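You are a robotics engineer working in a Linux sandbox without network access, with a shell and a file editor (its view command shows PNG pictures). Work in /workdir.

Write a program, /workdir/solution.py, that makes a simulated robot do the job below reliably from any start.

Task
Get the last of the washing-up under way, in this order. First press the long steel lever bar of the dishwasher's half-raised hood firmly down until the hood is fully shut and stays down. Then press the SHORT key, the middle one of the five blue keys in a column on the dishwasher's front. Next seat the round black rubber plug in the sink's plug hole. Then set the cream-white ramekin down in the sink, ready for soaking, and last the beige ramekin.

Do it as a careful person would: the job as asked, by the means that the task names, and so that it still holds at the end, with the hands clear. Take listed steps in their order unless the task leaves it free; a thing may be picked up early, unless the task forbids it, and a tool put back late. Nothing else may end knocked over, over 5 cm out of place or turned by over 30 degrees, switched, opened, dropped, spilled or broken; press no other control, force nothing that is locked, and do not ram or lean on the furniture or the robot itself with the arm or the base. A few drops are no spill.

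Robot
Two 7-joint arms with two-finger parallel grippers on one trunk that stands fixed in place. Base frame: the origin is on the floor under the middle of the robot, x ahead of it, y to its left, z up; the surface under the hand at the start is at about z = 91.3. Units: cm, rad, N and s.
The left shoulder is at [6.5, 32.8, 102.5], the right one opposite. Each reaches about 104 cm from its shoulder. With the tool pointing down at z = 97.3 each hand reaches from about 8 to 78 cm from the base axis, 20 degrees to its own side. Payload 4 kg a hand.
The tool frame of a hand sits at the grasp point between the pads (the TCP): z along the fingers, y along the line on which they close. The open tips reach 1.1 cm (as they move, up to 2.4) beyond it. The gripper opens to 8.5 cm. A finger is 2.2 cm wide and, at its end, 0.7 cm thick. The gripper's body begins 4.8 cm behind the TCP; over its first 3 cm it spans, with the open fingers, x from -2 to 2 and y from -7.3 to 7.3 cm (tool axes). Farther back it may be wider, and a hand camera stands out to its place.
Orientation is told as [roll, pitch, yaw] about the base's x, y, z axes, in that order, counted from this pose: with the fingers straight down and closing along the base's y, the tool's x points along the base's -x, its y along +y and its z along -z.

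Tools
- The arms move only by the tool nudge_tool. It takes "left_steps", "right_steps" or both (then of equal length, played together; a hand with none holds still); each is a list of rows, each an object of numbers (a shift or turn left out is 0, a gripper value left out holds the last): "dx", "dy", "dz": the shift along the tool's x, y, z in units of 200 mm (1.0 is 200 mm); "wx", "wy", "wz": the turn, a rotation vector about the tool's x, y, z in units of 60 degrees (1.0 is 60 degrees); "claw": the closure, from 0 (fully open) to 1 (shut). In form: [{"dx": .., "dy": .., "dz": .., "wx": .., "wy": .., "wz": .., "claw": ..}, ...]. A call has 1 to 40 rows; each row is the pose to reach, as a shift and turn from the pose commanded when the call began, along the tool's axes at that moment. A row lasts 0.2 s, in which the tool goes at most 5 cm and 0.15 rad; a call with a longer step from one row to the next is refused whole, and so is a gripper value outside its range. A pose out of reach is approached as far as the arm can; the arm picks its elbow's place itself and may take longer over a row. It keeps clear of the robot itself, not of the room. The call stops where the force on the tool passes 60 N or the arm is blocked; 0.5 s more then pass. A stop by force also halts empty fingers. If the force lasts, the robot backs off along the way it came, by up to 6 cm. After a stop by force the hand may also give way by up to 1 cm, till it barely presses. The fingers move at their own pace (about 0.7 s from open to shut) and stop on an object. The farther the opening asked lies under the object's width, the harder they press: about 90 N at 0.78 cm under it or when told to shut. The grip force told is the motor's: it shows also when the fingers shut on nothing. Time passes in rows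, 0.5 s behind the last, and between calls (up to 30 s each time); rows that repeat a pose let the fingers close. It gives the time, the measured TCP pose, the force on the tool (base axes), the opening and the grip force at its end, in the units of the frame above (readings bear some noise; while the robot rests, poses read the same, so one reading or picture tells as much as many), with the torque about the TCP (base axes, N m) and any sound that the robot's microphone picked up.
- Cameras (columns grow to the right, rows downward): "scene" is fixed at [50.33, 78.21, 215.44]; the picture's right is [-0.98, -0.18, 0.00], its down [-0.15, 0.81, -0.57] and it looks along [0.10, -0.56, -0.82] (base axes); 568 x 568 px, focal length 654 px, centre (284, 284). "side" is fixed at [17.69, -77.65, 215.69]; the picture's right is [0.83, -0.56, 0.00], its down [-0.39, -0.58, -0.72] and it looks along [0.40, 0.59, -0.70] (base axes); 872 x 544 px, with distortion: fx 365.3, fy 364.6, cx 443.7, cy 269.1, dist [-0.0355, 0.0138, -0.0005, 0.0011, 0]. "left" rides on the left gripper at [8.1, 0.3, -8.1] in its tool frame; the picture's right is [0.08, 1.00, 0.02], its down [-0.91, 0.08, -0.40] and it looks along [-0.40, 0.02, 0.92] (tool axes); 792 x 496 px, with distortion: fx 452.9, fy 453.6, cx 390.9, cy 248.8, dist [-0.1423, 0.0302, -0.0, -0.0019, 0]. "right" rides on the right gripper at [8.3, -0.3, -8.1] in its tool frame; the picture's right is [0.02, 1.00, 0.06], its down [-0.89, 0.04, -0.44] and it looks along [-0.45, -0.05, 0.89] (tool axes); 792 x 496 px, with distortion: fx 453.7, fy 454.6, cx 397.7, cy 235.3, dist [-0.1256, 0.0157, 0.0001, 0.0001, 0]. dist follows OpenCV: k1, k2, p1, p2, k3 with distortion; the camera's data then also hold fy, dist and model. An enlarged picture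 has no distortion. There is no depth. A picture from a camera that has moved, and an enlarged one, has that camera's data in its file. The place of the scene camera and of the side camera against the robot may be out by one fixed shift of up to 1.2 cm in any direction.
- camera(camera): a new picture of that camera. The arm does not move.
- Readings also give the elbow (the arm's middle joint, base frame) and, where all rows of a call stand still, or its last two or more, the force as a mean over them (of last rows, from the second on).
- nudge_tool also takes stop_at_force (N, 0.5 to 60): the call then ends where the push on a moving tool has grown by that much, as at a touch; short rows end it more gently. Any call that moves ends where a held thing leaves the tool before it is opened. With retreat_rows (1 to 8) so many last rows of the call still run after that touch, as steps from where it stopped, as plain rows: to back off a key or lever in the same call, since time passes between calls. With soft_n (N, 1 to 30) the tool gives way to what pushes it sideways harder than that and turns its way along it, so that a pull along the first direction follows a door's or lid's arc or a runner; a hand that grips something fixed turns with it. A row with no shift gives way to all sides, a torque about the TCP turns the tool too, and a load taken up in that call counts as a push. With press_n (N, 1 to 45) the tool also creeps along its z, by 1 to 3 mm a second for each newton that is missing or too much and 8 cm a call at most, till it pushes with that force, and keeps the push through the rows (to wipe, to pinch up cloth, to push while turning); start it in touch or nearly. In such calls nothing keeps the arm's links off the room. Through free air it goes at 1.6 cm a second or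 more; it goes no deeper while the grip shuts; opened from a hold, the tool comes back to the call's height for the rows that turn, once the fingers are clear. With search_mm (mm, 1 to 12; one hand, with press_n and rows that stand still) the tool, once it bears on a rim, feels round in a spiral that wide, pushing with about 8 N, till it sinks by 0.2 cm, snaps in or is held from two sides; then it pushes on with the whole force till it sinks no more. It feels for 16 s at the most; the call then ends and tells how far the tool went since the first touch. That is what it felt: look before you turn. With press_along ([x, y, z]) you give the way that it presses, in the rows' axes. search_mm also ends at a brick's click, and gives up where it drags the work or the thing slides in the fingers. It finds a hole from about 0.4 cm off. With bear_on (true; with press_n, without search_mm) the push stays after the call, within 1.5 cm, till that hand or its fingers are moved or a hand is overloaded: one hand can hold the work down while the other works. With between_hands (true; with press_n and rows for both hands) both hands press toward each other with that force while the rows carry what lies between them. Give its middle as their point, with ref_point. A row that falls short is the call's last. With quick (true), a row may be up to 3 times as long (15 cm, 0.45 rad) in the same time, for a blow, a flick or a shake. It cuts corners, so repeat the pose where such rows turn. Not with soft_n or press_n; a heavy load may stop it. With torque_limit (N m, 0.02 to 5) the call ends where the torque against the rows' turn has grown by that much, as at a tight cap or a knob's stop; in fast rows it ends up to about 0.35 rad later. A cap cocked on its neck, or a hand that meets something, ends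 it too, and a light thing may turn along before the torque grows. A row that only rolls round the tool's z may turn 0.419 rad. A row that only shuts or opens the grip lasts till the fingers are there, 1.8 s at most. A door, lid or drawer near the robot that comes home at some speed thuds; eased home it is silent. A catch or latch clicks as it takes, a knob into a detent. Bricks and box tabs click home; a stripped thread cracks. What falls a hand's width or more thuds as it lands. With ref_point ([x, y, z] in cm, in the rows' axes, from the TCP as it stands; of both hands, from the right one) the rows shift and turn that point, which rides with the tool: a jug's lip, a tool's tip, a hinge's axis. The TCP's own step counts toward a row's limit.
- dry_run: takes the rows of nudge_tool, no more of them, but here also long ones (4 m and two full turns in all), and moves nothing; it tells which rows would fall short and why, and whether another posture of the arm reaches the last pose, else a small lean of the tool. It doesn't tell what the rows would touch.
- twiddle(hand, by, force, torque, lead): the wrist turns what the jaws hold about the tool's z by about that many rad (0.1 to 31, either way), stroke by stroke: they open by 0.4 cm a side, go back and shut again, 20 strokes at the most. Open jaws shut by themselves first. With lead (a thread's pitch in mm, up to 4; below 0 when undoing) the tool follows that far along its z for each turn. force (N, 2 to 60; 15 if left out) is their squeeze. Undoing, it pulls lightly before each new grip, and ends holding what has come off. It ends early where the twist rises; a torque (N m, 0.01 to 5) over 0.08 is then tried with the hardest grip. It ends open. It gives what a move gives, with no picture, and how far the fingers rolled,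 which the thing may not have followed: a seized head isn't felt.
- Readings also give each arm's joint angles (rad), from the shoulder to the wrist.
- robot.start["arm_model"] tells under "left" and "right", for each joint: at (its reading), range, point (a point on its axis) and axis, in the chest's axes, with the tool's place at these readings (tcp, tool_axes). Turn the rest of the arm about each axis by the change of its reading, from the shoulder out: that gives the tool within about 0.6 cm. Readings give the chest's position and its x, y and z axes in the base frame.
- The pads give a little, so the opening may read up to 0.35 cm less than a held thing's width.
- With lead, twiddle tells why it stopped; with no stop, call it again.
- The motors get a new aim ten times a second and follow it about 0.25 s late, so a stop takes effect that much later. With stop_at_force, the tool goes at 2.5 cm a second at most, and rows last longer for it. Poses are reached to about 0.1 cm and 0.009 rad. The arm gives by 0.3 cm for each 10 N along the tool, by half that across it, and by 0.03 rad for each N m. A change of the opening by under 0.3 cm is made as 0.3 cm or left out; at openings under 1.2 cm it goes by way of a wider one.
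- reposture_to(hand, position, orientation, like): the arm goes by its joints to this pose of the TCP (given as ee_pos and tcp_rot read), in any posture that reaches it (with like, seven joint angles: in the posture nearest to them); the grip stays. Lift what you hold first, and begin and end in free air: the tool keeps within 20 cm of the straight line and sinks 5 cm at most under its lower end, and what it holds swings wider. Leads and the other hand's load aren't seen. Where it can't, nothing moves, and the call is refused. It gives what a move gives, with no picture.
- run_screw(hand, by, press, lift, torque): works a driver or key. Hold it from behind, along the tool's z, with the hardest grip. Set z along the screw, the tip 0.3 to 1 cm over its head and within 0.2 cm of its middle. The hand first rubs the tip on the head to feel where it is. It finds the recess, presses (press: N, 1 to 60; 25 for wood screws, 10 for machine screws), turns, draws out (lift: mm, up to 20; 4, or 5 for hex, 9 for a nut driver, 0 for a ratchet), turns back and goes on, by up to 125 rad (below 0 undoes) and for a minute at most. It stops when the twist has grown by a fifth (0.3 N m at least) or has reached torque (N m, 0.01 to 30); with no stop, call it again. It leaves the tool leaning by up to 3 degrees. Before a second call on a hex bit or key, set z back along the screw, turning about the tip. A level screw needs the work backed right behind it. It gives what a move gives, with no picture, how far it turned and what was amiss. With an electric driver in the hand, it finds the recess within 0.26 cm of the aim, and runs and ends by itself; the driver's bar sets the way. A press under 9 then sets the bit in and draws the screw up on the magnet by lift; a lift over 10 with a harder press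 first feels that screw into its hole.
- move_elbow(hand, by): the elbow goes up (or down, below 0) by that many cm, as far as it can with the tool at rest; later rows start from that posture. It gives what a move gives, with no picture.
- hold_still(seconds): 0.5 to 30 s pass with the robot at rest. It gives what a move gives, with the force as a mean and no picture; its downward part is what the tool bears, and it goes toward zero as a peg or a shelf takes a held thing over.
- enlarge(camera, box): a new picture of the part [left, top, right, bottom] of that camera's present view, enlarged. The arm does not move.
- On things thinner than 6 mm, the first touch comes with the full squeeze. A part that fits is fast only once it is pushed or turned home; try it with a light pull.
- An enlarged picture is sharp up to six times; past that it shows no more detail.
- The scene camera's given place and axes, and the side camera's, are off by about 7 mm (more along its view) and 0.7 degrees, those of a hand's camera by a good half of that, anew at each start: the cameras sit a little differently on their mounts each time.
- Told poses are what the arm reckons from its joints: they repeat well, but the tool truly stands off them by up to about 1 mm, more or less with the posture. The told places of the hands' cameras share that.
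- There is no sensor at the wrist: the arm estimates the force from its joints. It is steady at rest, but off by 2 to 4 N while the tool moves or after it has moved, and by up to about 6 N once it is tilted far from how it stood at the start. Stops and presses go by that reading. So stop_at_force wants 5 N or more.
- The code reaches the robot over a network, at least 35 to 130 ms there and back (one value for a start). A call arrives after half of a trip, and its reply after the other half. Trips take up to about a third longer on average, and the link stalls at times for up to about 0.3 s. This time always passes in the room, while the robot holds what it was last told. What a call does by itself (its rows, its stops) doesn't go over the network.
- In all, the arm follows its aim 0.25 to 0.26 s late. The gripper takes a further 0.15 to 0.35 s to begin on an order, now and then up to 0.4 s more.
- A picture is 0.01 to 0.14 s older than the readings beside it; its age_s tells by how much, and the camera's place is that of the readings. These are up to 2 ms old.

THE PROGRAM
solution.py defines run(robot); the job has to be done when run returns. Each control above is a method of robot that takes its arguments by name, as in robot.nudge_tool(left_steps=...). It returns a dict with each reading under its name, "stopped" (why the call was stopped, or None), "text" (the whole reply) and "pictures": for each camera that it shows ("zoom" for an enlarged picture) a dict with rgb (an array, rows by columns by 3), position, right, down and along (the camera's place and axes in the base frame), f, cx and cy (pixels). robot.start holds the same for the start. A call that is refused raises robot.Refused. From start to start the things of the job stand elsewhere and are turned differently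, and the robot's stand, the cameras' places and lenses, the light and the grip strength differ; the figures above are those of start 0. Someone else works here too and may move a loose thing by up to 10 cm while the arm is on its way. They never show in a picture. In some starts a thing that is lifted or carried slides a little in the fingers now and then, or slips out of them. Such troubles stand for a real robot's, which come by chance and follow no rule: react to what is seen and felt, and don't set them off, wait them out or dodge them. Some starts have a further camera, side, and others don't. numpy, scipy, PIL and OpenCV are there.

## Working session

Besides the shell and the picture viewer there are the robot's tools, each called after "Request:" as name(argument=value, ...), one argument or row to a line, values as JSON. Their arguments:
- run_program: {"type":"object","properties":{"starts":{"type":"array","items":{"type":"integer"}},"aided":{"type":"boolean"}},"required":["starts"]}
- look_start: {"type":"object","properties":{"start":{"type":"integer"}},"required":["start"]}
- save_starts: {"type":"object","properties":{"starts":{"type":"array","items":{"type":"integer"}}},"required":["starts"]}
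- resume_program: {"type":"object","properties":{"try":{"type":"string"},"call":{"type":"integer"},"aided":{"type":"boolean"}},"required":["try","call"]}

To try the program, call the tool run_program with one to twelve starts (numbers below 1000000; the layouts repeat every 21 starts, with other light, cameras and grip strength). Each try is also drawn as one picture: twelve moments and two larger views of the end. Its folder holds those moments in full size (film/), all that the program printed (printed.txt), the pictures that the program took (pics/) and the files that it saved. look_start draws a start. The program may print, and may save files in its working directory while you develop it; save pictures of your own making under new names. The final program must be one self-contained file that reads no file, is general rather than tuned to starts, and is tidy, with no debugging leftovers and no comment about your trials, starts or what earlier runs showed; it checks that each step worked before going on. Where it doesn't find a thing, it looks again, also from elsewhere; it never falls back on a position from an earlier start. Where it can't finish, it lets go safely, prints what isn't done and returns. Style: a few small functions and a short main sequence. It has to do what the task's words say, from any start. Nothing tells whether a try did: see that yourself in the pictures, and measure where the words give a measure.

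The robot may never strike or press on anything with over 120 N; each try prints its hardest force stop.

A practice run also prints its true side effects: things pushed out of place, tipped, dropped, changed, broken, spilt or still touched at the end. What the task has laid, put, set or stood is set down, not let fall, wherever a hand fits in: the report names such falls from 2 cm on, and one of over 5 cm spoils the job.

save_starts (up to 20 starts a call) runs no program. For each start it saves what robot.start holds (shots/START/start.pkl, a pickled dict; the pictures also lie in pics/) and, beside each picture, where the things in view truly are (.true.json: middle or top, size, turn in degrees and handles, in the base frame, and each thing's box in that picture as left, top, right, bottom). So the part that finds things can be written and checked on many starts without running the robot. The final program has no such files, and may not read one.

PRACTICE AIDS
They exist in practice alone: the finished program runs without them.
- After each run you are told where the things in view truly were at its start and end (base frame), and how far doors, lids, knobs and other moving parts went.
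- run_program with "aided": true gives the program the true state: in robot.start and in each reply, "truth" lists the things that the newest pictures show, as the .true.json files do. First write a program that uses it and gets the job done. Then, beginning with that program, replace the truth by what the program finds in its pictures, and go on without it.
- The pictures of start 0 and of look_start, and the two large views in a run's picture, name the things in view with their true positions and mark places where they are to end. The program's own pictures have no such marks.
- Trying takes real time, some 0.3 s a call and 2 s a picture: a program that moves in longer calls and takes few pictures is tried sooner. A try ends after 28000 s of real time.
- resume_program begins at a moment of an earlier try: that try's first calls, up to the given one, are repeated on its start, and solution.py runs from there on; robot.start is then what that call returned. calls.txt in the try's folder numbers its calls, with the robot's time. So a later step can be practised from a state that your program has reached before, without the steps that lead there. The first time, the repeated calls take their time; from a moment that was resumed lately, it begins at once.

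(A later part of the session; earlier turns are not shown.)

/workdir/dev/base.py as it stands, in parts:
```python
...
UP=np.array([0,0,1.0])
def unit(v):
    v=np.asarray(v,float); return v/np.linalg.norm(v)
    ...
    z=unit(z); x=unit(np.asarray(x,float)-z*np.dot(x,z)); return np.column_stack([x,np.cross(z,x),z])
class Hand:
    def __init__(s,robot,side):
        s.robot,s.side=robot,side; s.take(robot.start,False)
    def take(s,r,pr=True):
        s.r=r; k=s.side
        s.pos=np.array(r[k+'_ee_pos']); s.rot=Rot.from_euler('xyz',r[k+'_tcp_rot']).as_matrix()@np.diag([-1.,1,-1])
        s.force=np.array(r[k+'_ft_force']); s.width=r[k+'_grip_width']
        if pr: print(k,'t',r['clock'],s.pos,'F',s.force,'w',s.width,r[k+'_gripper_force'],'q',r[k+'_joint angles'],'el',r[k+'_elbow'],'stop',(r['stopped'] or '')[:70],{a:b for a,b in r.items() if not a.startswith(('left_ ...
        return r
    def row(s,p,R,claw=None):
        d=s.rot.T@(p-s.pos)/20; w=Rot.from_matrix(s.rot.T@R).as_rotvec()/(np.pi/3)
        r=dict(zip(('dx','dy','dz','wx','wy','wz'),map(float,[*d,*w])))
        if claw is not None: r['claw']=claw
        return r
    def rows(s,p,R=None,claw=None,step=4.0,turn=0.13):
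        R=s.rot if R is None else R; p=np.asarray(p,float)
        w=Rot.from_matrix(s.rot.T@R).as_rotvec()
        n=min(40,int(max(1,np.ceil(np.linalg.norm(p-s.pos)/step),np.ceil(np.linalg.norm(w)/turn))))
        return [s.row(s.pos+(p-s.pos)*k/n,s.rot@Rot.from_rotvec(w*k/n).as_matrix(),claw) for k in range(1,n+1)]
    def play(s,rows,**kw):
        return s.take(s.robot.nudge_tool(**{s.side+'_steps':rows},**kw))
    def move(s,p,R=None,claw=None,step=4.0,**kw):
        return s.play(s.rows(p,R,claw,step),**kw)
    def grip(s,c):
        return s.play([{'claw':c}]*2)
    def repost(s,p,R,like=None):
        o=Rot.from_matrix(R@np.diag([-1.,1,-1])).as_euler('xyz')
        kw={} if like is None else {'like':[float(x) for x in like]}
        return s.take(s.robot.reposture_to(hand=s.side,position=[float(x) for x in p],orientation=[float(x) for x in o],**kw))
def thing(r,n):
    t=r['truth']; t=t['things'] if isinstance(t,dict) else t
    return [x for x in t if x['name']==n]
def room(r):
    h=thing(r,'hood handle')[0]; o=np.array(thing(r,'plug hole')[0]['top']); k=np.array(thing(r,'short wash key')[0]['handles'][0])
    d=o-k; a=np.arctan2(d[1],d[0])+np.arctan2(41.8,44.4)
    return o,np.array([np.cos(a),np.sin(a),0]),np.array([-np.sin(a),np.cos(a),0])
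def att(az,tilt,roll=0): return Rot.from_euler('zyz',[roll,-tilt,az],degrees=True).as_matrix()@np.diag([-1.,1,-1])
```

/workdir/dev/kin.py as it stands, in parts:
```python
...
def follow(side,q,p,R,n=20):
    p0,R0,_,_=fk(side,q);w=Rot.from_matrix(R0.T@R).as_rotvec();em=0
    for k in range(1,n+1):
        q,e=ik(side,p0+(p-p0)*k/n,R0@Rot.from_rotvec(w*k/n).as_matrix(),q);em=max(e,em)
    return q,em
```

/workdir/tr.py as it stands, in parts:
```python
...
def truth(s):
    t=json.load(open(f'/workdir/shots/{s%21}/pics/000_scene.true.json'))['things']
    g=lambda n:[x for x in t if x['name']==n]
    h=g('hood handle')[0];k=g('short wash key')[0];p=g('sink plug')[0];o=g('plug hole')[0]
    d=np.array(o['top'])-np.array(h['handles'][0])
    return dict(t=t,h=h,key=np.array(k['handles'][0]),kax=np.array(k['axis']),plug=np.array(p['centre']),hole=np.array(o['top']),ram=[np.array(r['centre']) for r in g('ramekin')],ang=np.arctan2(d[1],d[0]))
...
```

View /workdir/v/a.png

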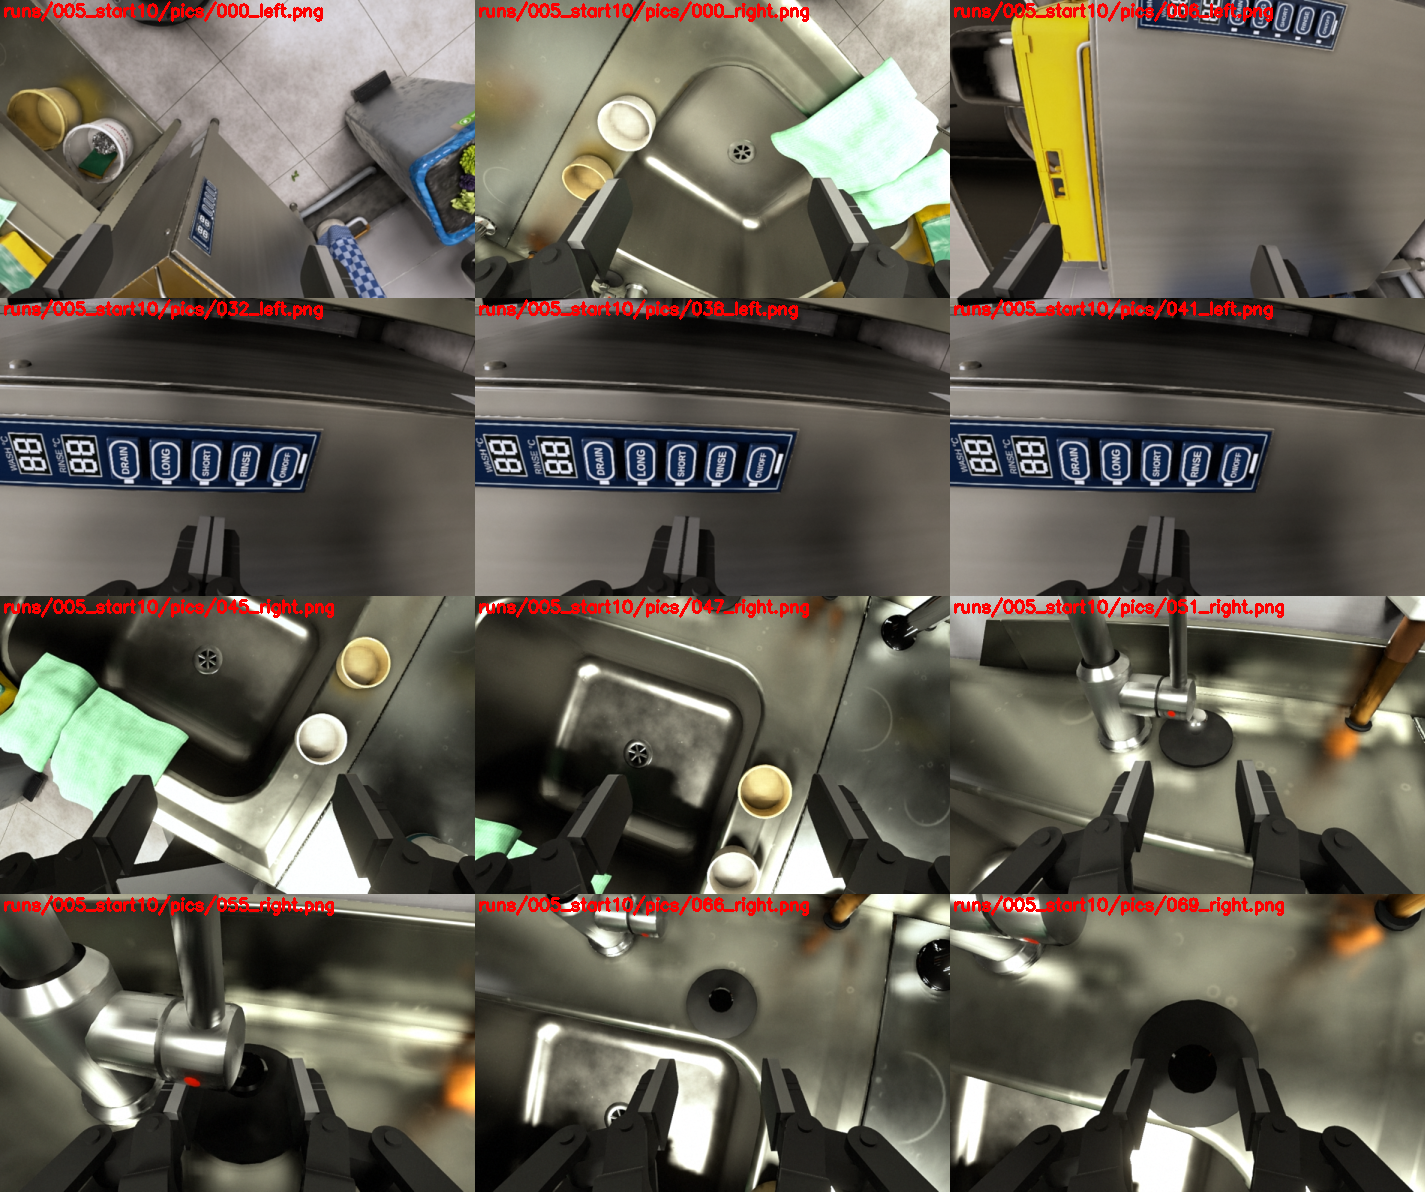

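```bash
cd /workdir && cat > dev/t1.py <<'E'
import sys;sys.path[:0]=['/workdir','/workdir/dev']
from base import *;from kin import *;from tr import truth
for like in ([1.5,-1.3,2.6,2.1,-1.2,1.0,1.6],[1.7,-1.3,2.0,2.1,-.8,1.0,1.6],[1.9,-1.0,1.5,2.1,-.3,1.0,1.6],[1.3,-1.7,2.9,2.1,-1.5,1.0,1.9]):
  Q={};print(like)
  for s in (0,1,7,8,11,12,13,15):
    T=truth(s);u=unit(T['kax']);v=np.cross(UP,u);k=T['key'];a=np.degrees(np.arctan2(u[1],u[0]));o=T['hole'];P=lambda a,b,c:o+a*u+b*v+c*UP
    W=np.array([u,v,UP]).T
    q=M['left']['at'];rv=lambda d:Rot.from_rotvec(v*np.radians(d)).as_matrix()
    S=np.array([6.5,32.8,0]); B=att(a+20,82,-90)
    q,e=follow('left',q,np.array([27,48,98]),att(0,0),8)
    q,e=ik('left',S+22*u+34*v+76*UP,att(a+10,80,-90),like)
    for name,p,R in (('l1',S+22*u+34*v+76*UP,att(a+10,80,-90)),('l2',S+23*u+36*v+90*UP,att(a+5,60,-90)),('b0',k-27*u+8*v+36*UP,att(a+10,80,-90)),('b1',k-27*u+8*v+56*UP,att(a+10,100,-90)),('b2',k-27*u+8*v+72*UP,att(a+15,90,-90)),('b3',k-27*u+4*v+86*UP,B),('bar',k-15*u+8*v+84*UP,B),('d1',k-13*u+8*v+63*UP,rv(-15)@B),('down',k-5*u+8*v+42*UP,rv(-30)@B),('back',k-17*u+4*v+38*UP,rv(-30)@B),('pre',k-16*u+4*v+8*UP,att(a+10,70,-90)),('key',k-2*u+0*UP,att(a+10,80,-90))):
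        q,e=follow('left',q,p,R,8);J=fk('left',q)[2];Q.setdefault(name,[]).append(np.r_[q,e,(J[3]-k)@W,J[3][:2]])
  for n,x in Q.items(): print(n,np.min(x,0).round(1),np.max(x,0).round(1))
E
python3 dev/t1.py; grep '^left' runs/005_start10/printed.txt | cut -c1-220
```

```text
[1.5, -1.3, 2.6, 2.1, -1.2, 1.0, 1.6]
l1 [  1.5  -1.5   2.7   2.2  -1.3   0.7   1.9   0.  -81.5  -9.5  36.    5.7  74.4] [  1.7  -1.5   2.7   2.2  -1.3   0.8   1.9   0.  -64.1   3.9  37.5  13.3  75. ]
l2 [  1.7  -0.8   2.5   2.2  -1.2   0.7   1.1   0.  -68.9 -16.8  63.7  10.6  60.3] [  1.9  -0.7   2.6   2.2  -1.2   0.7   1.2   0.  -51.6  -2.9  65.   15.8  61.1]
b0 [  1.2  -0.8   2.3   1.8  -1.3   0.9   0.8   0.  -70.4 -18.9  63.6  -0.5  57. ] [  1.8  -0.6   2.6   2.3  -1.    1.3   1.1   0.  -58.1 -10.9  67.7  13.8  61.9]
b1 [  1.1  -0.7   2.1   1.7  -1.5   1.2   0.6   0.  -69.8 -23.8  67.   -0.7  48.3] [  1.7  -0.4   2.4   2.2  -1.3   1.7   0.8   0.  -53.5 -18.9  72.4   9.5  58.3]
b2 [  0.9  -0.3   2.    1.4  -1.7   1.2   0.    0.  -60.5 -31.4  72.9   3.9  26.4] [  1.5   0.2   2.4   1.8  -1.3   1.9   0.1   0.  -40.3 -26.4  76.   11.8  46.6]
b3 [  0.8  -0.3   2.1   0.8  -1.8   1.3  -0.6   0.  -55.9 -34.6  73.8   5.1  24.6] [  1.6   0.2   2.5   1.2  -1.1   2.   -0.5   0.  -36.9 -27.2  76.5  12.7  43.8]
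bar [  0.9  -0.3   2.    0.8  -1.8   0.9  -0.7   0.  -57.2 -31.   72.3   6.8  20.6] [  2.    0.4   2.3   1.2  -0.8   1.7  -0.4   0.  -31.3 -27.8  75.9  15.7  44.3]
d1 [  1.   -0.5   1.8   1.8  -2.1   0.6   0.2   0.  -64.5 -30.   69.3   6.   15.2] [  1.8   0.5   2.2   2.1  -1.7   1.7   0.9   0.  -28.5 -20.4  75.9  18.3  51.6]
down [  0.3  -1.1   0.4   2.   -2.7   1.2   1.1   0.  -54.8  -8.6  53.   16.9  25.6] [  2.4   0.8   2.4   2.5  -2.    2.    1.9   0.  -25.2   4.9  61.4  36.3  68. ]
back [ -0.5  -1.2  -0.2   2.2  -2.    1.3   1.5   0.  -64.2  -8.9  50.7   4.5  52. ] [  2.2   1.    2.6   2.5  -1.5   2.    1.9   0.1 -45.7   8.   55.2  36.4  71.3]
pre [ -0.4  -1.3   0.1   1.9  -2.1   0.9   1.6   0.  -56.9  -2.8  46.7  14.2  47.7] [  2.4   1.2   2.9   2.3  -1.5   1.5   2.    0.  -38.3  10.3  48.6  42.9  72.3]
key [ -0.1  -1.8  -0.1   1.7  -2.4   1.    1.9   0.  -48.2   0.5  26.6  23.7  39.2] [  2.6   1.6   2.8   2.1  -1.8   1.6   2.4   0.  -28.7  11.2  33.3  47.6  70.5]
[1.7, -1.3, 2.0, 2.1, -0.8, 1.0, 1.6]
l1 [  1.3  -1.7   2.4   2.2  -1.1   0.5   1.7   0.  -86.8 -15.3  30.2  -2.7  74.1] [  1.5  -1.6   2.5   2.2  -1.1   0.5   1.7   0.  -70.1  -1.6  31.5   5.7  75. ]
l2 [  1.5  -0.9   2.3   2.2  -1.1   0.5   1.    0.  -73.6 -17.1  61.1   6.1  63.8] [  1.7  -0.9   2.3   2.2  -1.1   0.5   1.1   0.  -57.   -3.1  62.3  12.7  64.4]
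b0 [  1.1  -0.9   2.1   1.8  -1.3   0.7   0.7   0.  -75.7 -20.   61.   -5.9  58.7] [  1.7  -0.7   2.3   2.3  -0.9   1.1   1.1   0.  -63.1 -11.4  65.1  10.9  64.8]
b1 [  0.9  -0.8   1.7   1.7  -1.5   0.9   0.6   0.  -76.3 -24.4  63.8  -6.9  52.2] [  1.5  -0.6   2.1   2.2  -1.2   1.5   0.8   0.  -59.7 -17.5  69.1   6.7  62.4]
b2 [  0.5  -0.4   1.1   1.4  -1.4   1.1   0.    0.  -65.6 -31.4  71.7  -4.6  37.6] [  1.4  -0.2   2.    1.8  -1.2   1.8   0.1   0.  -44.  -28.5  75.6   4.4  49.5]
b3 [  0.3  -0.3   0.8   0.8  -1.7   1.3  -0.6   0.  -59.6 -34.7  73.3  -4.2  33.9] [  1.5   0.    2.1   1.2  -1.    2.   -0.5   0.  -36.6 -26.9  76.4   7.8  45.1]
bar [  0.4  -0.4   0.7   0.8  -1.9   0.9  -0.7   0.  -57.9 -30.9  73.    2.3  29.1] [  2.    0.3   2.2   1.2  -0.7   2.   -0.5   0.  -25.4 -23.7  75.5  18.4  45.8]
d1 [  0.4  -0.7   0.8   1.8  -2.1   0.4   0.3   0.  -68.8 -28.9  67.1   2.8  27.3] [  1.8   0.4   1.9   2.2  -1.6   2.    1.1   0.  -21.4 -17.1  75.2  22.2  58.6]
down [ -0.6  -1.2   0.1   2.   -2.7   1.    1.1   0.  -57.7  -8.4  49.5  18.2  25.9] [  2.4   0.8   2.3   2.4  -2.    2.    1.8   0.  -25.5   2.6  62.5  36.3  68.2]
back [ -1.1  -1.2  -0.2   2.2  -2.    1.1   1.5   0.  -68.1  -9.8  47.6   7.6  52. ] [  2.1   1.    2.4   2.5  -1.5   2.    1.9   0.1 -45.1   8.   56.1  36.4  71.3]
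pre [ -0.8  -1.3   0.1   1.9  -2.1   0.7   1.6   0.  -60.9  -3.8  45.4  17.   47.7] [  2.3   1.3   2.8   2.3  -1.4   1.6   1.9   0.  -37.   11.4  47.4  42.9  71.2]
key [ -0.6  -1.7  -0.1   1.7  -2.4   0.8   2.    0.  -51.1   0.4  29.7  25.5  39.2] [  2.6   1.6   2.7   2.1  -1.7   1.6   2.1   0.  -28.7  12.3  33.3  47.6  70.2]
[1.9, -1.0, 1.5, 2.1, -0.3, 1.0, 1.6]
l1 [  1.2  -1.8   2.3   2.2  -0.8   0.3   1.4   0.  -88.7 -19.2  25.8  -7.1  72.4] [  1.4  -1.8   2.3   2.2  -0.8   0.3   1.4   0.  -72.3  -5.4  27.    1.6  74.2]
l2 [  1.5  -0.9   2.2   2.2  -1.    0.4   0.9   0.  -76.6 -17.1  58.8   3.7  66.1] [  1.7  -0.9   2.2   2.2  -0.9   0.4   0.9   0.  -60.1  -3.2  60.   10.8  66.4]
b0 [  1.   -1.    1.9   1.8  -1.2   0.6   0.6   0.  -79.3 -20.6  58.1  -9.3  59.7] [  1.6  -0.8   2.2   2.3  -0.8   1.    0.9   0.  -66.4 -11.3  62.7   9.   67.8]
b1 [  0.8  -0.9   1.5   1.7  -1.4   0.7   0.5   0.  -80.6 -24.6  60.  -11.2  54.3] [  1.5  -0.7   1.9   2.2  -1.1   1.3   0.8   0.  -64.2 -15.8  66.    5.3  66.3]
b2 [  0.5  -0.5   1.1   1.4  -1.2   0.9  -0.    0.  -70.  -31.4  70.6  -6.8  40.3] [  1.3  -0.3   1.9   1.8  -1.1   1.5   0.1   0.  -51.  -28.6  73.8   3.   51.8]
b3 [  0.2  -0.3   0.8   0.8  -1.2   1.2  -0.7   0.  -61.5 -34.2  72.9  -4.9  35.9] [  1.4  -0.2   1.9   1.2  -0.9   1.7  -0.5   0.  -45.6 -32.1  75.9   5.6  46.1]
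bar [  0.1  -0.4   0.8   0.8  -1.2   0.9  -0.7   0.  -58.2 -31.3  72.8   0.7  34.3] [  1.9  -0.1   2.1   1.2  -0.7   1.4  -0.5   0.  -42.2 -27.   75.7  12.1  46.6]
d1 [  0.3  -1.2   1.1   1.8  -2.1  -0.3   0.5   0.  -72.  -29.4  50.9   0.8  34.8] [  1.9  -0.1   1.7   2.1  -1.    1.4   1.1   0.  -40.9  -4.6  75.9  19.7  69.2]
down [ -0.6  -2.1   0.1   2.   -2.7  -0.4   0.5   0.  -59.5  -8.6  13.1  16.7  25.6] [  2.4   0.8   2.3   2.4  -0.1   2.    1.8   0.  -25.3   2.7  62.5  36.3  70. ]
back [ -1.1  -2.2  -0.2   2.2  -2.   -0.3   0.5   0.  -70.5 -10.5  10.    5.2  52. ] [  2.1   1.    2.4   2.5  -0.2   2.    1.9   0.1 -45.1   8.   56.1  36.4  72.5]
pre [ -0.8  -1.8   0.1   1.9  -2.1  -0.1   0.7   0.  -75.1  -4.6  26.3  14.5  47.7] [  2.3   1.3   2.8   2.3  -0.3   1.6   1.9   0.  -37.   11.4  47.2  42.9  72.3]
key [ -0.6  -2.2  -0.1   1.7  -2.4  -0.2   0.5   0.  -63.8  -5.6  10.   22.8  39.2] [  2.6   1.6   2.7   2.1   0.3   1.6   2.2   0.1 -28.7  12.3  33.3  47.6  71.3]
[1.3, -1.7, 2.9, 2.1, -1.5, 1.0, 1.9]
l1 [  1.6  -1.5   2.7   2.2  -1.4   0.8   1.9   0.  -80.   -8.2  37.1   8.1  73.9] [  1.7  -1.5   2.8   2.2  -1.3   0.9   1.9   0.  -62.2   5.1  38.7  15.1  74.8]
l2 [  1.7  -0.7   2.6   2.2  -1.2   0.7   1.2   0.  -67.5 -16.7  64.3  12.1  59.3] [  1.9  -0.7   2.6   2.2  -1.2   0.8   1.2   0.  -49.8  -2.8  65.6  16.7  60. ]
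b0 [  1.3  -0.8   2.4   1.8  -1.4   1.    0.8   0.  -68.8 -18.4  64.3   1.3  55.8] [  1.8  -0.6   2.7   2.3  -1.    1.4   1.1   0.  -56.5 -10.7  68.4  14.8  61. ]
b1 [  1.2  -0.6   2.2   1.7  -1.6   1.2   0.6   0.  -68.  -23.5  67.8   1.   46.8] [  1.7  -0.3   2.5   2.2  -1.3   1.7   0.8   0.  -51.9 -19.1  73.   10.5  57.1]
b2 [  1.   -0.3   2.2   1.4  -1.7   1.3   0.    0.  -59.3 -31.4  73.1   4.9  27.2] [  1.6   0.2   2.5   1.8  -1.4   1.9   0.1   0.  -39.8 -26.1  76.1  10.1  46. ]
b3 [  0.9  -0.3   2.2   0.8  -1.7   1.4  -0.6   0.  -55.3 -34.6  73.9   5.8  24.8] [  1.6   0.2   2.6   1.2  -1.1   2.   -0.5   0.  -36.8 -27.1  76.5  11.3  43.4]
bar [  1.1  -0.3   2.    0.8  -1.7   0.9  -0.6   0.  -56.6 -31.1  73.1   7.3  21.7] [  2.    0.3   2.4   1.2  -0.8   1.7  -0.4   0.  -32.3 -28.3  76.   13.2  43.8]
d1 [  1.1  -0.4   1.9   1.8  -2.1   0.7   0.3   0.  -62.  -30.2  71.7   6.9  18.3] [  1.9   0.4   2.3   2.1  -1.7   1.6   0.8   0.  -33.3 -22.4  76.   14.5  49.1]
down [  0.3  -1.1   0.4   2.   -2.7   1.2   1.1   0.  -54.   -8.6  53.9  17.9  25.6] [  2.4   0.8   2.4   2.5  -2.    2.    1.8   0.  -25.2   4.7  61.4  36.3  66.9]
back [ -0.5  -1.2  -0.2   2.2  -2.    1.4   1.5   0.  -63.   -8.7  51.7   6.2  52. ] [  2.2   1.    2.7   2.5  -1.5   2.    1.9   0.1 -45.7   8.   55.2  36.4  70.8]
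pre [ -0.4  -1.3   0.1   1.9  -2.1   0.9   1.6   0.  -55.7  -2.6  47.1  16.   47.7] [  2.4   1.2   3.    2.3  -1.5   1.5   2.    0.  -38.3  10.3  49.1  42.9  71.7]
key [ -0.1  -1.7  -0.1   1.7  -2.4   1.    1.9   0.  -46.6   0.4  27.4  25.3  39.2] [  2.6   1.6   2.8   2.1  -1.8   1.6   2.3   0.  -28.7  11.8  33.3  47.6  69.8]
left t 2.4 [ 27.97  47.99 102.  ] F [-0.6  1.8  0.7] w 8.52 0.0 q [1.304, -1.51, 0.243, 2.428, 0.937, 1.669, 2.92] el [-4.51, 73.71, 105.19] stop  {}
left t 3.6 [ 27.99  47.97 102.02] F [-1.1  2.9  0.2] w 8.52 0.1 q [1.173, -1.47, 0.354, 2.429, 0.941, 1.522, 3.026] el [-9.7, 71.8, 106.99] stop  {'left hand out of reach, approached as far as the arm can': 'row 1'}
left t 7.6 [48.41 53.69 82.58] F [-1.8  2.3 -0.2] w 8.52 0.0 q [1.124, -2.201, 1.527, 1.955, 1.056, 0.789, 2.651] el [-7.81, 64.51, 78.2] stop  {}
left t 9.5 [48.41 53.67 82.6 ] F [-1.4  2.1 -0.5] w 8.52 0.1 q [1.14, -1.934, 1.799, 1.957, 0.585, 0.531, 3.061] el [-9.33, 69.49, 88.09] stop  {'left hand out of reach, approached as far as the arm can': 'row 1'}
left t 12.6 [ 41.14  57.6  123.68] F [-2.3  3.2 -0.5] w 8.52 0.0 q [1.07, -1.321, 1.035, 1.749, 0.243, 0.906, 2.426] el [-12.71, 69.09, 113.39] stop  {}
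left t 14.8 [ 44.25  53.34 154.28] F [-2.7  3.3 -0.2] w 8.52 0.0 q [1.361, -0.756, 0.946, 0.829, 0.108, 1.346, 2.154] el [0.88, 61.0, 133.5] stop  {}
left t 18.9 [ 44.27  53.26 154.24] F [-1.9  2.1  0.2] w 8.52 0.0 q [1.429, -0.279, 2.457, 0.836, -1.306, 1.737, 2.674] el [6.1, 44.31, 142.99] stop  {'left hand out of reach, approached as far as the arm can': 'row 1'}
left t 24.1 [ 54.05  47.44 152.78] F [-3.2  4.  -0.9] w 8.52 0.0 q [1.651, -0.239, 2.405, 0.946, -1.19, 1.463, 2.704] el [8.4, 42.39, 143.49] stop  {}
left t 26.1 [ 54.    47.44 152.85] F [-2.2  3.8  2.6] w 2.44 44.9 q [1.649, -0.237, 2.405, 0.946, -1.192, 1.461, 2.704] el [8.4, 42.39, 143.49] stop  {}
left t 33.8 [ 54.12  47.32 143.07] F [2.2 2.3 6.9] w 2.44 44.5 q [1.222, -0.209, 1.981, 1.438, -1.288, 1.304, 3.087] el [4.6, 41.2, 143.79] stop  {}
left t 41.3 [ 55.16  46.38 133.22] F [ 1.1 -1.9  8.4] w 2.48 45.3 q [1.236, -0.838, 1.304, 1.799, -0.724, 0.501, 3.079] el [-3.21, 62.5, 131.1] stop  {}
left t 48.8 [ 57.06  44.68 123.55] F [ 1.9 -1.9  7.4] w 2.48 44.9 q [1.454, -1.292, 1.258, 2.056, -0.374, 0.07, 3.082] el [2.2, 73.1, 114.68] stop  {}
left t 56.4 [ 59.8   42.19 114.16] F [ 2.5 -1.9  5.7] w 2.48 44.3 q [1.62, -1.679, 1.353, 2.164, 0.003, -0.126, 3.082] el [9.1, 74.79, 98.6] stop  {}
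left t 61.7 [ 61.23  40.89 110.48] F [-3.2  4.7  2.9] w 2.48 44.9 q [1.7, -1.93, 1.381, 2.159, 0.279, -0.145, 3.042] el [12.2, 72.11, 88.3] stop stopped in row 24 (left hand): the force on the tool changed by as muc {'st
left t 63.5 [ 61.34  40.93 110.35] F [-2.4  4.1 -0.4] w 8.52 0.0 q [1.7, -1.923, 1.386, 2.159, 0.283, -0.154, 3.042] el [12.2, 72.19, 88.59] stop  {}
left t 67.8 [ 61.43  40.96 110.34] F [-3.2  3.1 -0.5] w 8.52 0.1 q [1.796, -1.194, 2.126, 2.152, 1.312, -1.023, 1.672] el [16.19, 70.6, 118.51] stop  {}
left t 70.0 [ 48.93  47.6  105.25] F [-3.   4.2 -1.6] w 8.52 0.0 q [1.457, -1.26, 2.3, 2.243, 1.749, -1.108, 1.525] el [3.1, 72.79, 115.8] stop  {}
left t 72.8 [42.95 47.8  78.59] F [-1.4  1.8  0. ] w 0.0 33.9 q [1.482, -1.4, 2.691, 2.072, 2.084, -0.888, 1.625] el [4.1, 74.4, 109.9] stop  {}
left t 74.5 [42.98 47.83 78.59] F [-1.9  3.1  0.4] w 0.0 33.3 q [1.756, -1.306, 3.03, 2.061, 1.892, -1.244, 1.775] el [15.19, 72.6, 113.61] stop  {'left hand out of reach, approached as far as the arm can': 'row 1'}
left t 76.1 [54.52 36.99 68.92] F [-3.   3.3  0.2] w 0.0 34.4 q [1.85, -1.716, 2.639, 1.951, 1.606, -0.829, 2.047] el [19.2, 72.61, 96.7] stop  {}
left t 77.2 [57.72 33.89 68.94] F [-2.6  2.8 -0.9] w 0.0 34.0 q [1.939, -1.744, 2.571, 1.943, 1.466, -0.798, 2.138] el [22.51, 71.1, 95.6] stop  {}
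left t 80.6 [58.82 33.03 68.97] F [-3.6  4.8 -0.7] w 0.0 34.0 q [1.965, -1.752, 2.545, 1.932, 1.431, -0.782, 2.159] el [23.51, 70.6, 95.2] stop stopped in row 14 (left hand): the force on the tool changed by as muc {'hea
left t 83.2 [58.84 33.   68.97] F [-4.1  5.5  0.1] w 0.0 33.8 q [1.962, -1.754, 2.541, 1.932, 1.431, -0.777, 2.161] el [23.4, 70.59, 95.12] stop stopped in row 10 (left hand): the force on the tool changed by as muc {'st
left t 84.3 [54.55 36.9  68.92] F [-2.1  1.8  0.3] w 0.0 33.5 q [1.841, -1.726, 2.628, 1.951, 1.609, -0.817, 2.061] el [18.79, 72.71, 96.28] stop  {}
left t 88.1 [54.56 36.9  68.92] F [-2.   2.1  0.2] w 0.0 34.1 q [1.841, -1.726, 2.628, 1.95, 1.611, -0.817, 2.058] el [18.79, 72.71, 96.28] stop  {}
left t 90.6 [43.04 47.77 78.61] F [-1.3  3.  -1.2] w 0.0 34.7 q [1.491, -1.395, 2.7, 2.075, 2.07, -0.894, 1.635] el [4.41, 74.38, 110.1] stop  {}
```

```bash
cd /workdir && python3 - <<'E'
s=open('dev/base.py').read()
s=s.replace("if pr: print(k,","if pr: log(k,").replace("class Hand:","def log(*a):\n    print(*a,file=open('log.txt','a'))\nclass Hand:")
open('dev/base.py','w').write(s)
E
cat > dev/e4.py <<'E'
def att(az,tilt,roll=0): return Rot.from_euler('zyz',[roll,-tilt,az],degrees=True).as_matrix()@np.diag([-1.,1,-1])
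def run(robot):
    L=Hand(robot,'left');R=Hand(robot,'right');names=[]
    o,u,v=room(robot.start); P=lambda a,b,c:o+a*u+b*v+c*UP
    a=np.degrees(np.arctan2(u[1],u[0]));k=P(-44.4,41.8,6.7);S=np.array([6.5,32.8,0])
    inv=lambda p:np.array([u,v,UP])@(np.array(p)-o)
    el=lambda H:H.take(robot.move_elbow(hand=H.side,by=30))
    def look(H,n):
        r=robot.camera(camera=H.side);names.append((n,r['truth']));log(n)
        pickle.dump(dict(o=o,u=u,v=v,names=names,truth=robot.start['truth']),open('data.pkl','wb'))
    L.move([27,48,98])
    L.repost(S+22*u+34*v+76*UP,att(a+10,80,-90),[1.4,-1.65,2.45,2.2,-1.1,.5,1.7]);look(L,'l1')
    L.move(S+23*u+36*v+90*UP,att(a+5,60,-90));look(L,'l2')
    L.move(k-12*u+2*v+2*UP,att(a+10,80,-90),claw=1);look(L,'l3')
    L.move(k-27*u+8*v+20*UP,claw=0)
    L.repost(k-28*u+14*v+56*UP,att(a+20,110,-90),[1.07,-1.32,1.03,1.75,.24,.9,-.7]);look(L,'b1')
    L.move(k-28*u+14*v+72*UP,att(a+20,100,-90));look(L,'b2')
    L.move(k-28*u+8*v+88*UP,att(a+20,90,-90));look(L,'b3')
    L.move(k-23*u+6*v+85*UP,att(a+20,82,-90));look(L,'b4')
    R.move(R.pos+10*u-3*v,att(a+20,0));look(R,'r1')
    R.move(P(-22,-25,52),att(a+10,0));look(R,'s1')
    R.move(P(-9,-25,52),att(a,10));look(R,'s2')
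    R.move(P(8,-24,48),att(a,25));look(R,'s3')
    R.move(P(-6,-18,48),att(a+10,5))
    R.move(P(-4,-10,38),att(a+10,5));look(R,'c0')
    R.move(P(-20,-20,54),att(a+30,5))
    R.repost(P(-12,-20,55),att(a+30,25,180),[0,.2,0,1.5,0,1.1,0]);look(R,'n0')
    R.move(P(0,-4,40),att(a+60,30,180));el(R);look(R,'n1')
    R.move(P(0,-2,22));look(R,'n2')
    R.move(P(-1,-2,8));look(R,'n3')
    R.move(P(0,-4,40))
    R.move(P(4,-22,46),att(a+12,50,180));el(R);look(R,'n4')
    c=np.array(thing(robot.start,'sink plug')[0]['centre'])
    A=att(a+12,60,180);R.move(c-16*A[:,2]+2*UP,A);look(R,'p1')
    A=att(a+12,50,180);R.move(c-9*A[:,2]+1*UP,A,claw=.5);look(R,'p2')
    if inv(c)[0]<27 and inv(c)[1]<-18:
        A=att(a+12,30,180);R.move(c-8*A[:,2]+1*UP,A,claw=.5);look(R,'p3')
    R.move(R.pos-6*u+6*UP)
    for i in (1,0):
        c=np.array(thing(robot.start,'ramekin')[i]['centre']);D=np.linalg.norm(c[:2]-[6.5,-32.8])
        A=att(a+15,np.clip((D-35)*.9,0,35),180);R.move(c-10*A[:,2],A,claw=0);el(R);look(R,'m%d'%i)
E
cat dev/base.py dev/e4.py > solution.py; python3 - <<'E'
import sys;sys.path[:0]=['/workdir','/workdir/dev']
from base import *;from kin import *;from tr import truth
for s in (0,1,8,13,15):
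    T=truth(s);u=unit(T['kax']);v=np.cross(UP,u);k=T['key'];a=np.degrees(np.arctan2(u[1],u[0]));W=np.array([u,v,UP]).T
    q,e=ik('left',k-27*u+8*v+20*UP,att(a+10,80,-90),[1.4,-1.3,2.3,2.2,-1.1,.5,1.4])
    q1,e1=ik('left',k-28*u+14*v+56*UP,att(a+20,110,-90),[1.07,-1.32,1.03,1.75,.24,.9,-.7])
    print(q,q1,e,e1,[((fk('left',q+(q1-q)*t)[0]-k)@W).round().tolist() for t in (0,.25,.5,.75,1)])
    for p,R in((k-28*u+14*v+72*UP,att(a+20,100,-90)),(k-28*u+8*v+88*UP,att(a+20,90,-90)),(k-23*u+6*v+85*UP,att(a+20,82,-90))):
        q1,e=follow('left',q1,p,R);print('  ',q1,round(e,3))
E
```

```text
[ 1.61 -1.25  2.32  1.86 -1.01  0.73  1.07] [ 1.55 -1.64  1.12  1.79  0.38  0.24 -0.5 ] 5.414908110128368e-06 0.0005413994687134934 [[-27.0, 8.0, 20.0], [-22.0, 6.0, 26.0], [-20.0, 7.0, 33.0], [-21.0, 10.0, 43.0], [-28.0, 14.0, 56.0]]
   [ 1.52 -1.15  1.09  1.43  0.22  0.49 -0.76] 0.001
   [ 1.57 -0.73  1.12  0.85  0.14  1.   -1.  ] 0.001
   [ 1.61 -0.64  1.19  0.88  0.16  1.04 -1.08] 0.0
[ 1.18 -1.17  2.47  2.11 -0.8   0.9   1.18] [ 1.07 -1.7   1.04  2.08  0.29  0.36 -0.58] 6.23541626634031e-05 0.0003627668842979054 [[-27.0, 8.0, 20.0], [-22.0, 7.0, 25.0], [-19.0, 9.0, 32.0], [-21.0, 12.0, 43.0], [-28.0, 14.0, 56.0]]
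   [ 1.04 -1.22  0.88  1.7   0.12  0.6  -0.82] 0.001
   [ 0.98 -0.81  0.78  1.11  0.02  1.09 -1.05] 0.001
   [ 0.94 -0.72  0.77  1.16  0.03  1.12 -1.11] 0.0
[ 1.68 -1.37  2.18  2.07 -1.17  0.48  1.33] [ 1.66 -1.59  1.2   2.01  0.41 -0.02 -0.55] 4.337295566362049e-05 0.00013122798861414425 [[-27.0, 8.0, 20.0], [-24.0, 7.0, 26.0], [-22.0, 8.0, 33.0], [-23.0, 12.0, 43.0], [-28.0, 14.0, 56.0]]
   [ 1.57 -1.08  1.09  1.67  0.17  0.28 -0.81] 0.001
   [ 1.51 -0.66  1.03  1.12  0.06  0.8  -1.05] 0.001
   [ 1.54 -0.55  1.1   1.12  0.06  0.86 -1.12] 0.0
[ 1.5  -1.37  2.18  2.31 -1.21  0.41  1.5 ] [ 1.48 -1.52  1.16  2.24  0.34 -0.11 -0.62] 1.797610062043861e-05 7.47517494121165e-05 [[-27.0, 8.0, 20.0], [-24.0, 7.0, 25.0], [-23.0, 10.0, 32.0], [-24.0, 13.0, 42.0], [-28.0, 14.0, 56.0]]
   [ 1.35 -1.04  0.94  1.83  0.1   0.26 -0.87] 0.001
   [ 1.21 -0.65  0.8   1.24 -0.02  0.83 -1.11] 0.001
   [ 1.19 -0.54  0.8   1.23 -0.02  0.89 -1.17] 0.0
[ 1.41 -1.19  2.41  1.83 -0.88  0.92  1.  ] [ 1.33 -1.67  1.06  1.78  0.32  0.41 -0.5 ] 0.00032203807041291836 2.911100973084992e-06 [[-27.0, 8.0, 20.0], [-21.0, 6.0, 25.0], [-19.0, 8.0, 33.0], [-20.0, 11.0, 43.0], [-28.0, 14.0, 56.0]]
   [ 1.32 -1.2   1.01  1.41  0.19  0.66 -0.75] 0.001
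   [ 1.37 -0.77  1.02  0.79  0.13  1.16 -0.98] 0.001
   [ 1.37 -0.69  1.06  0.86  0.15  1.17 -1.05] 0.0
```

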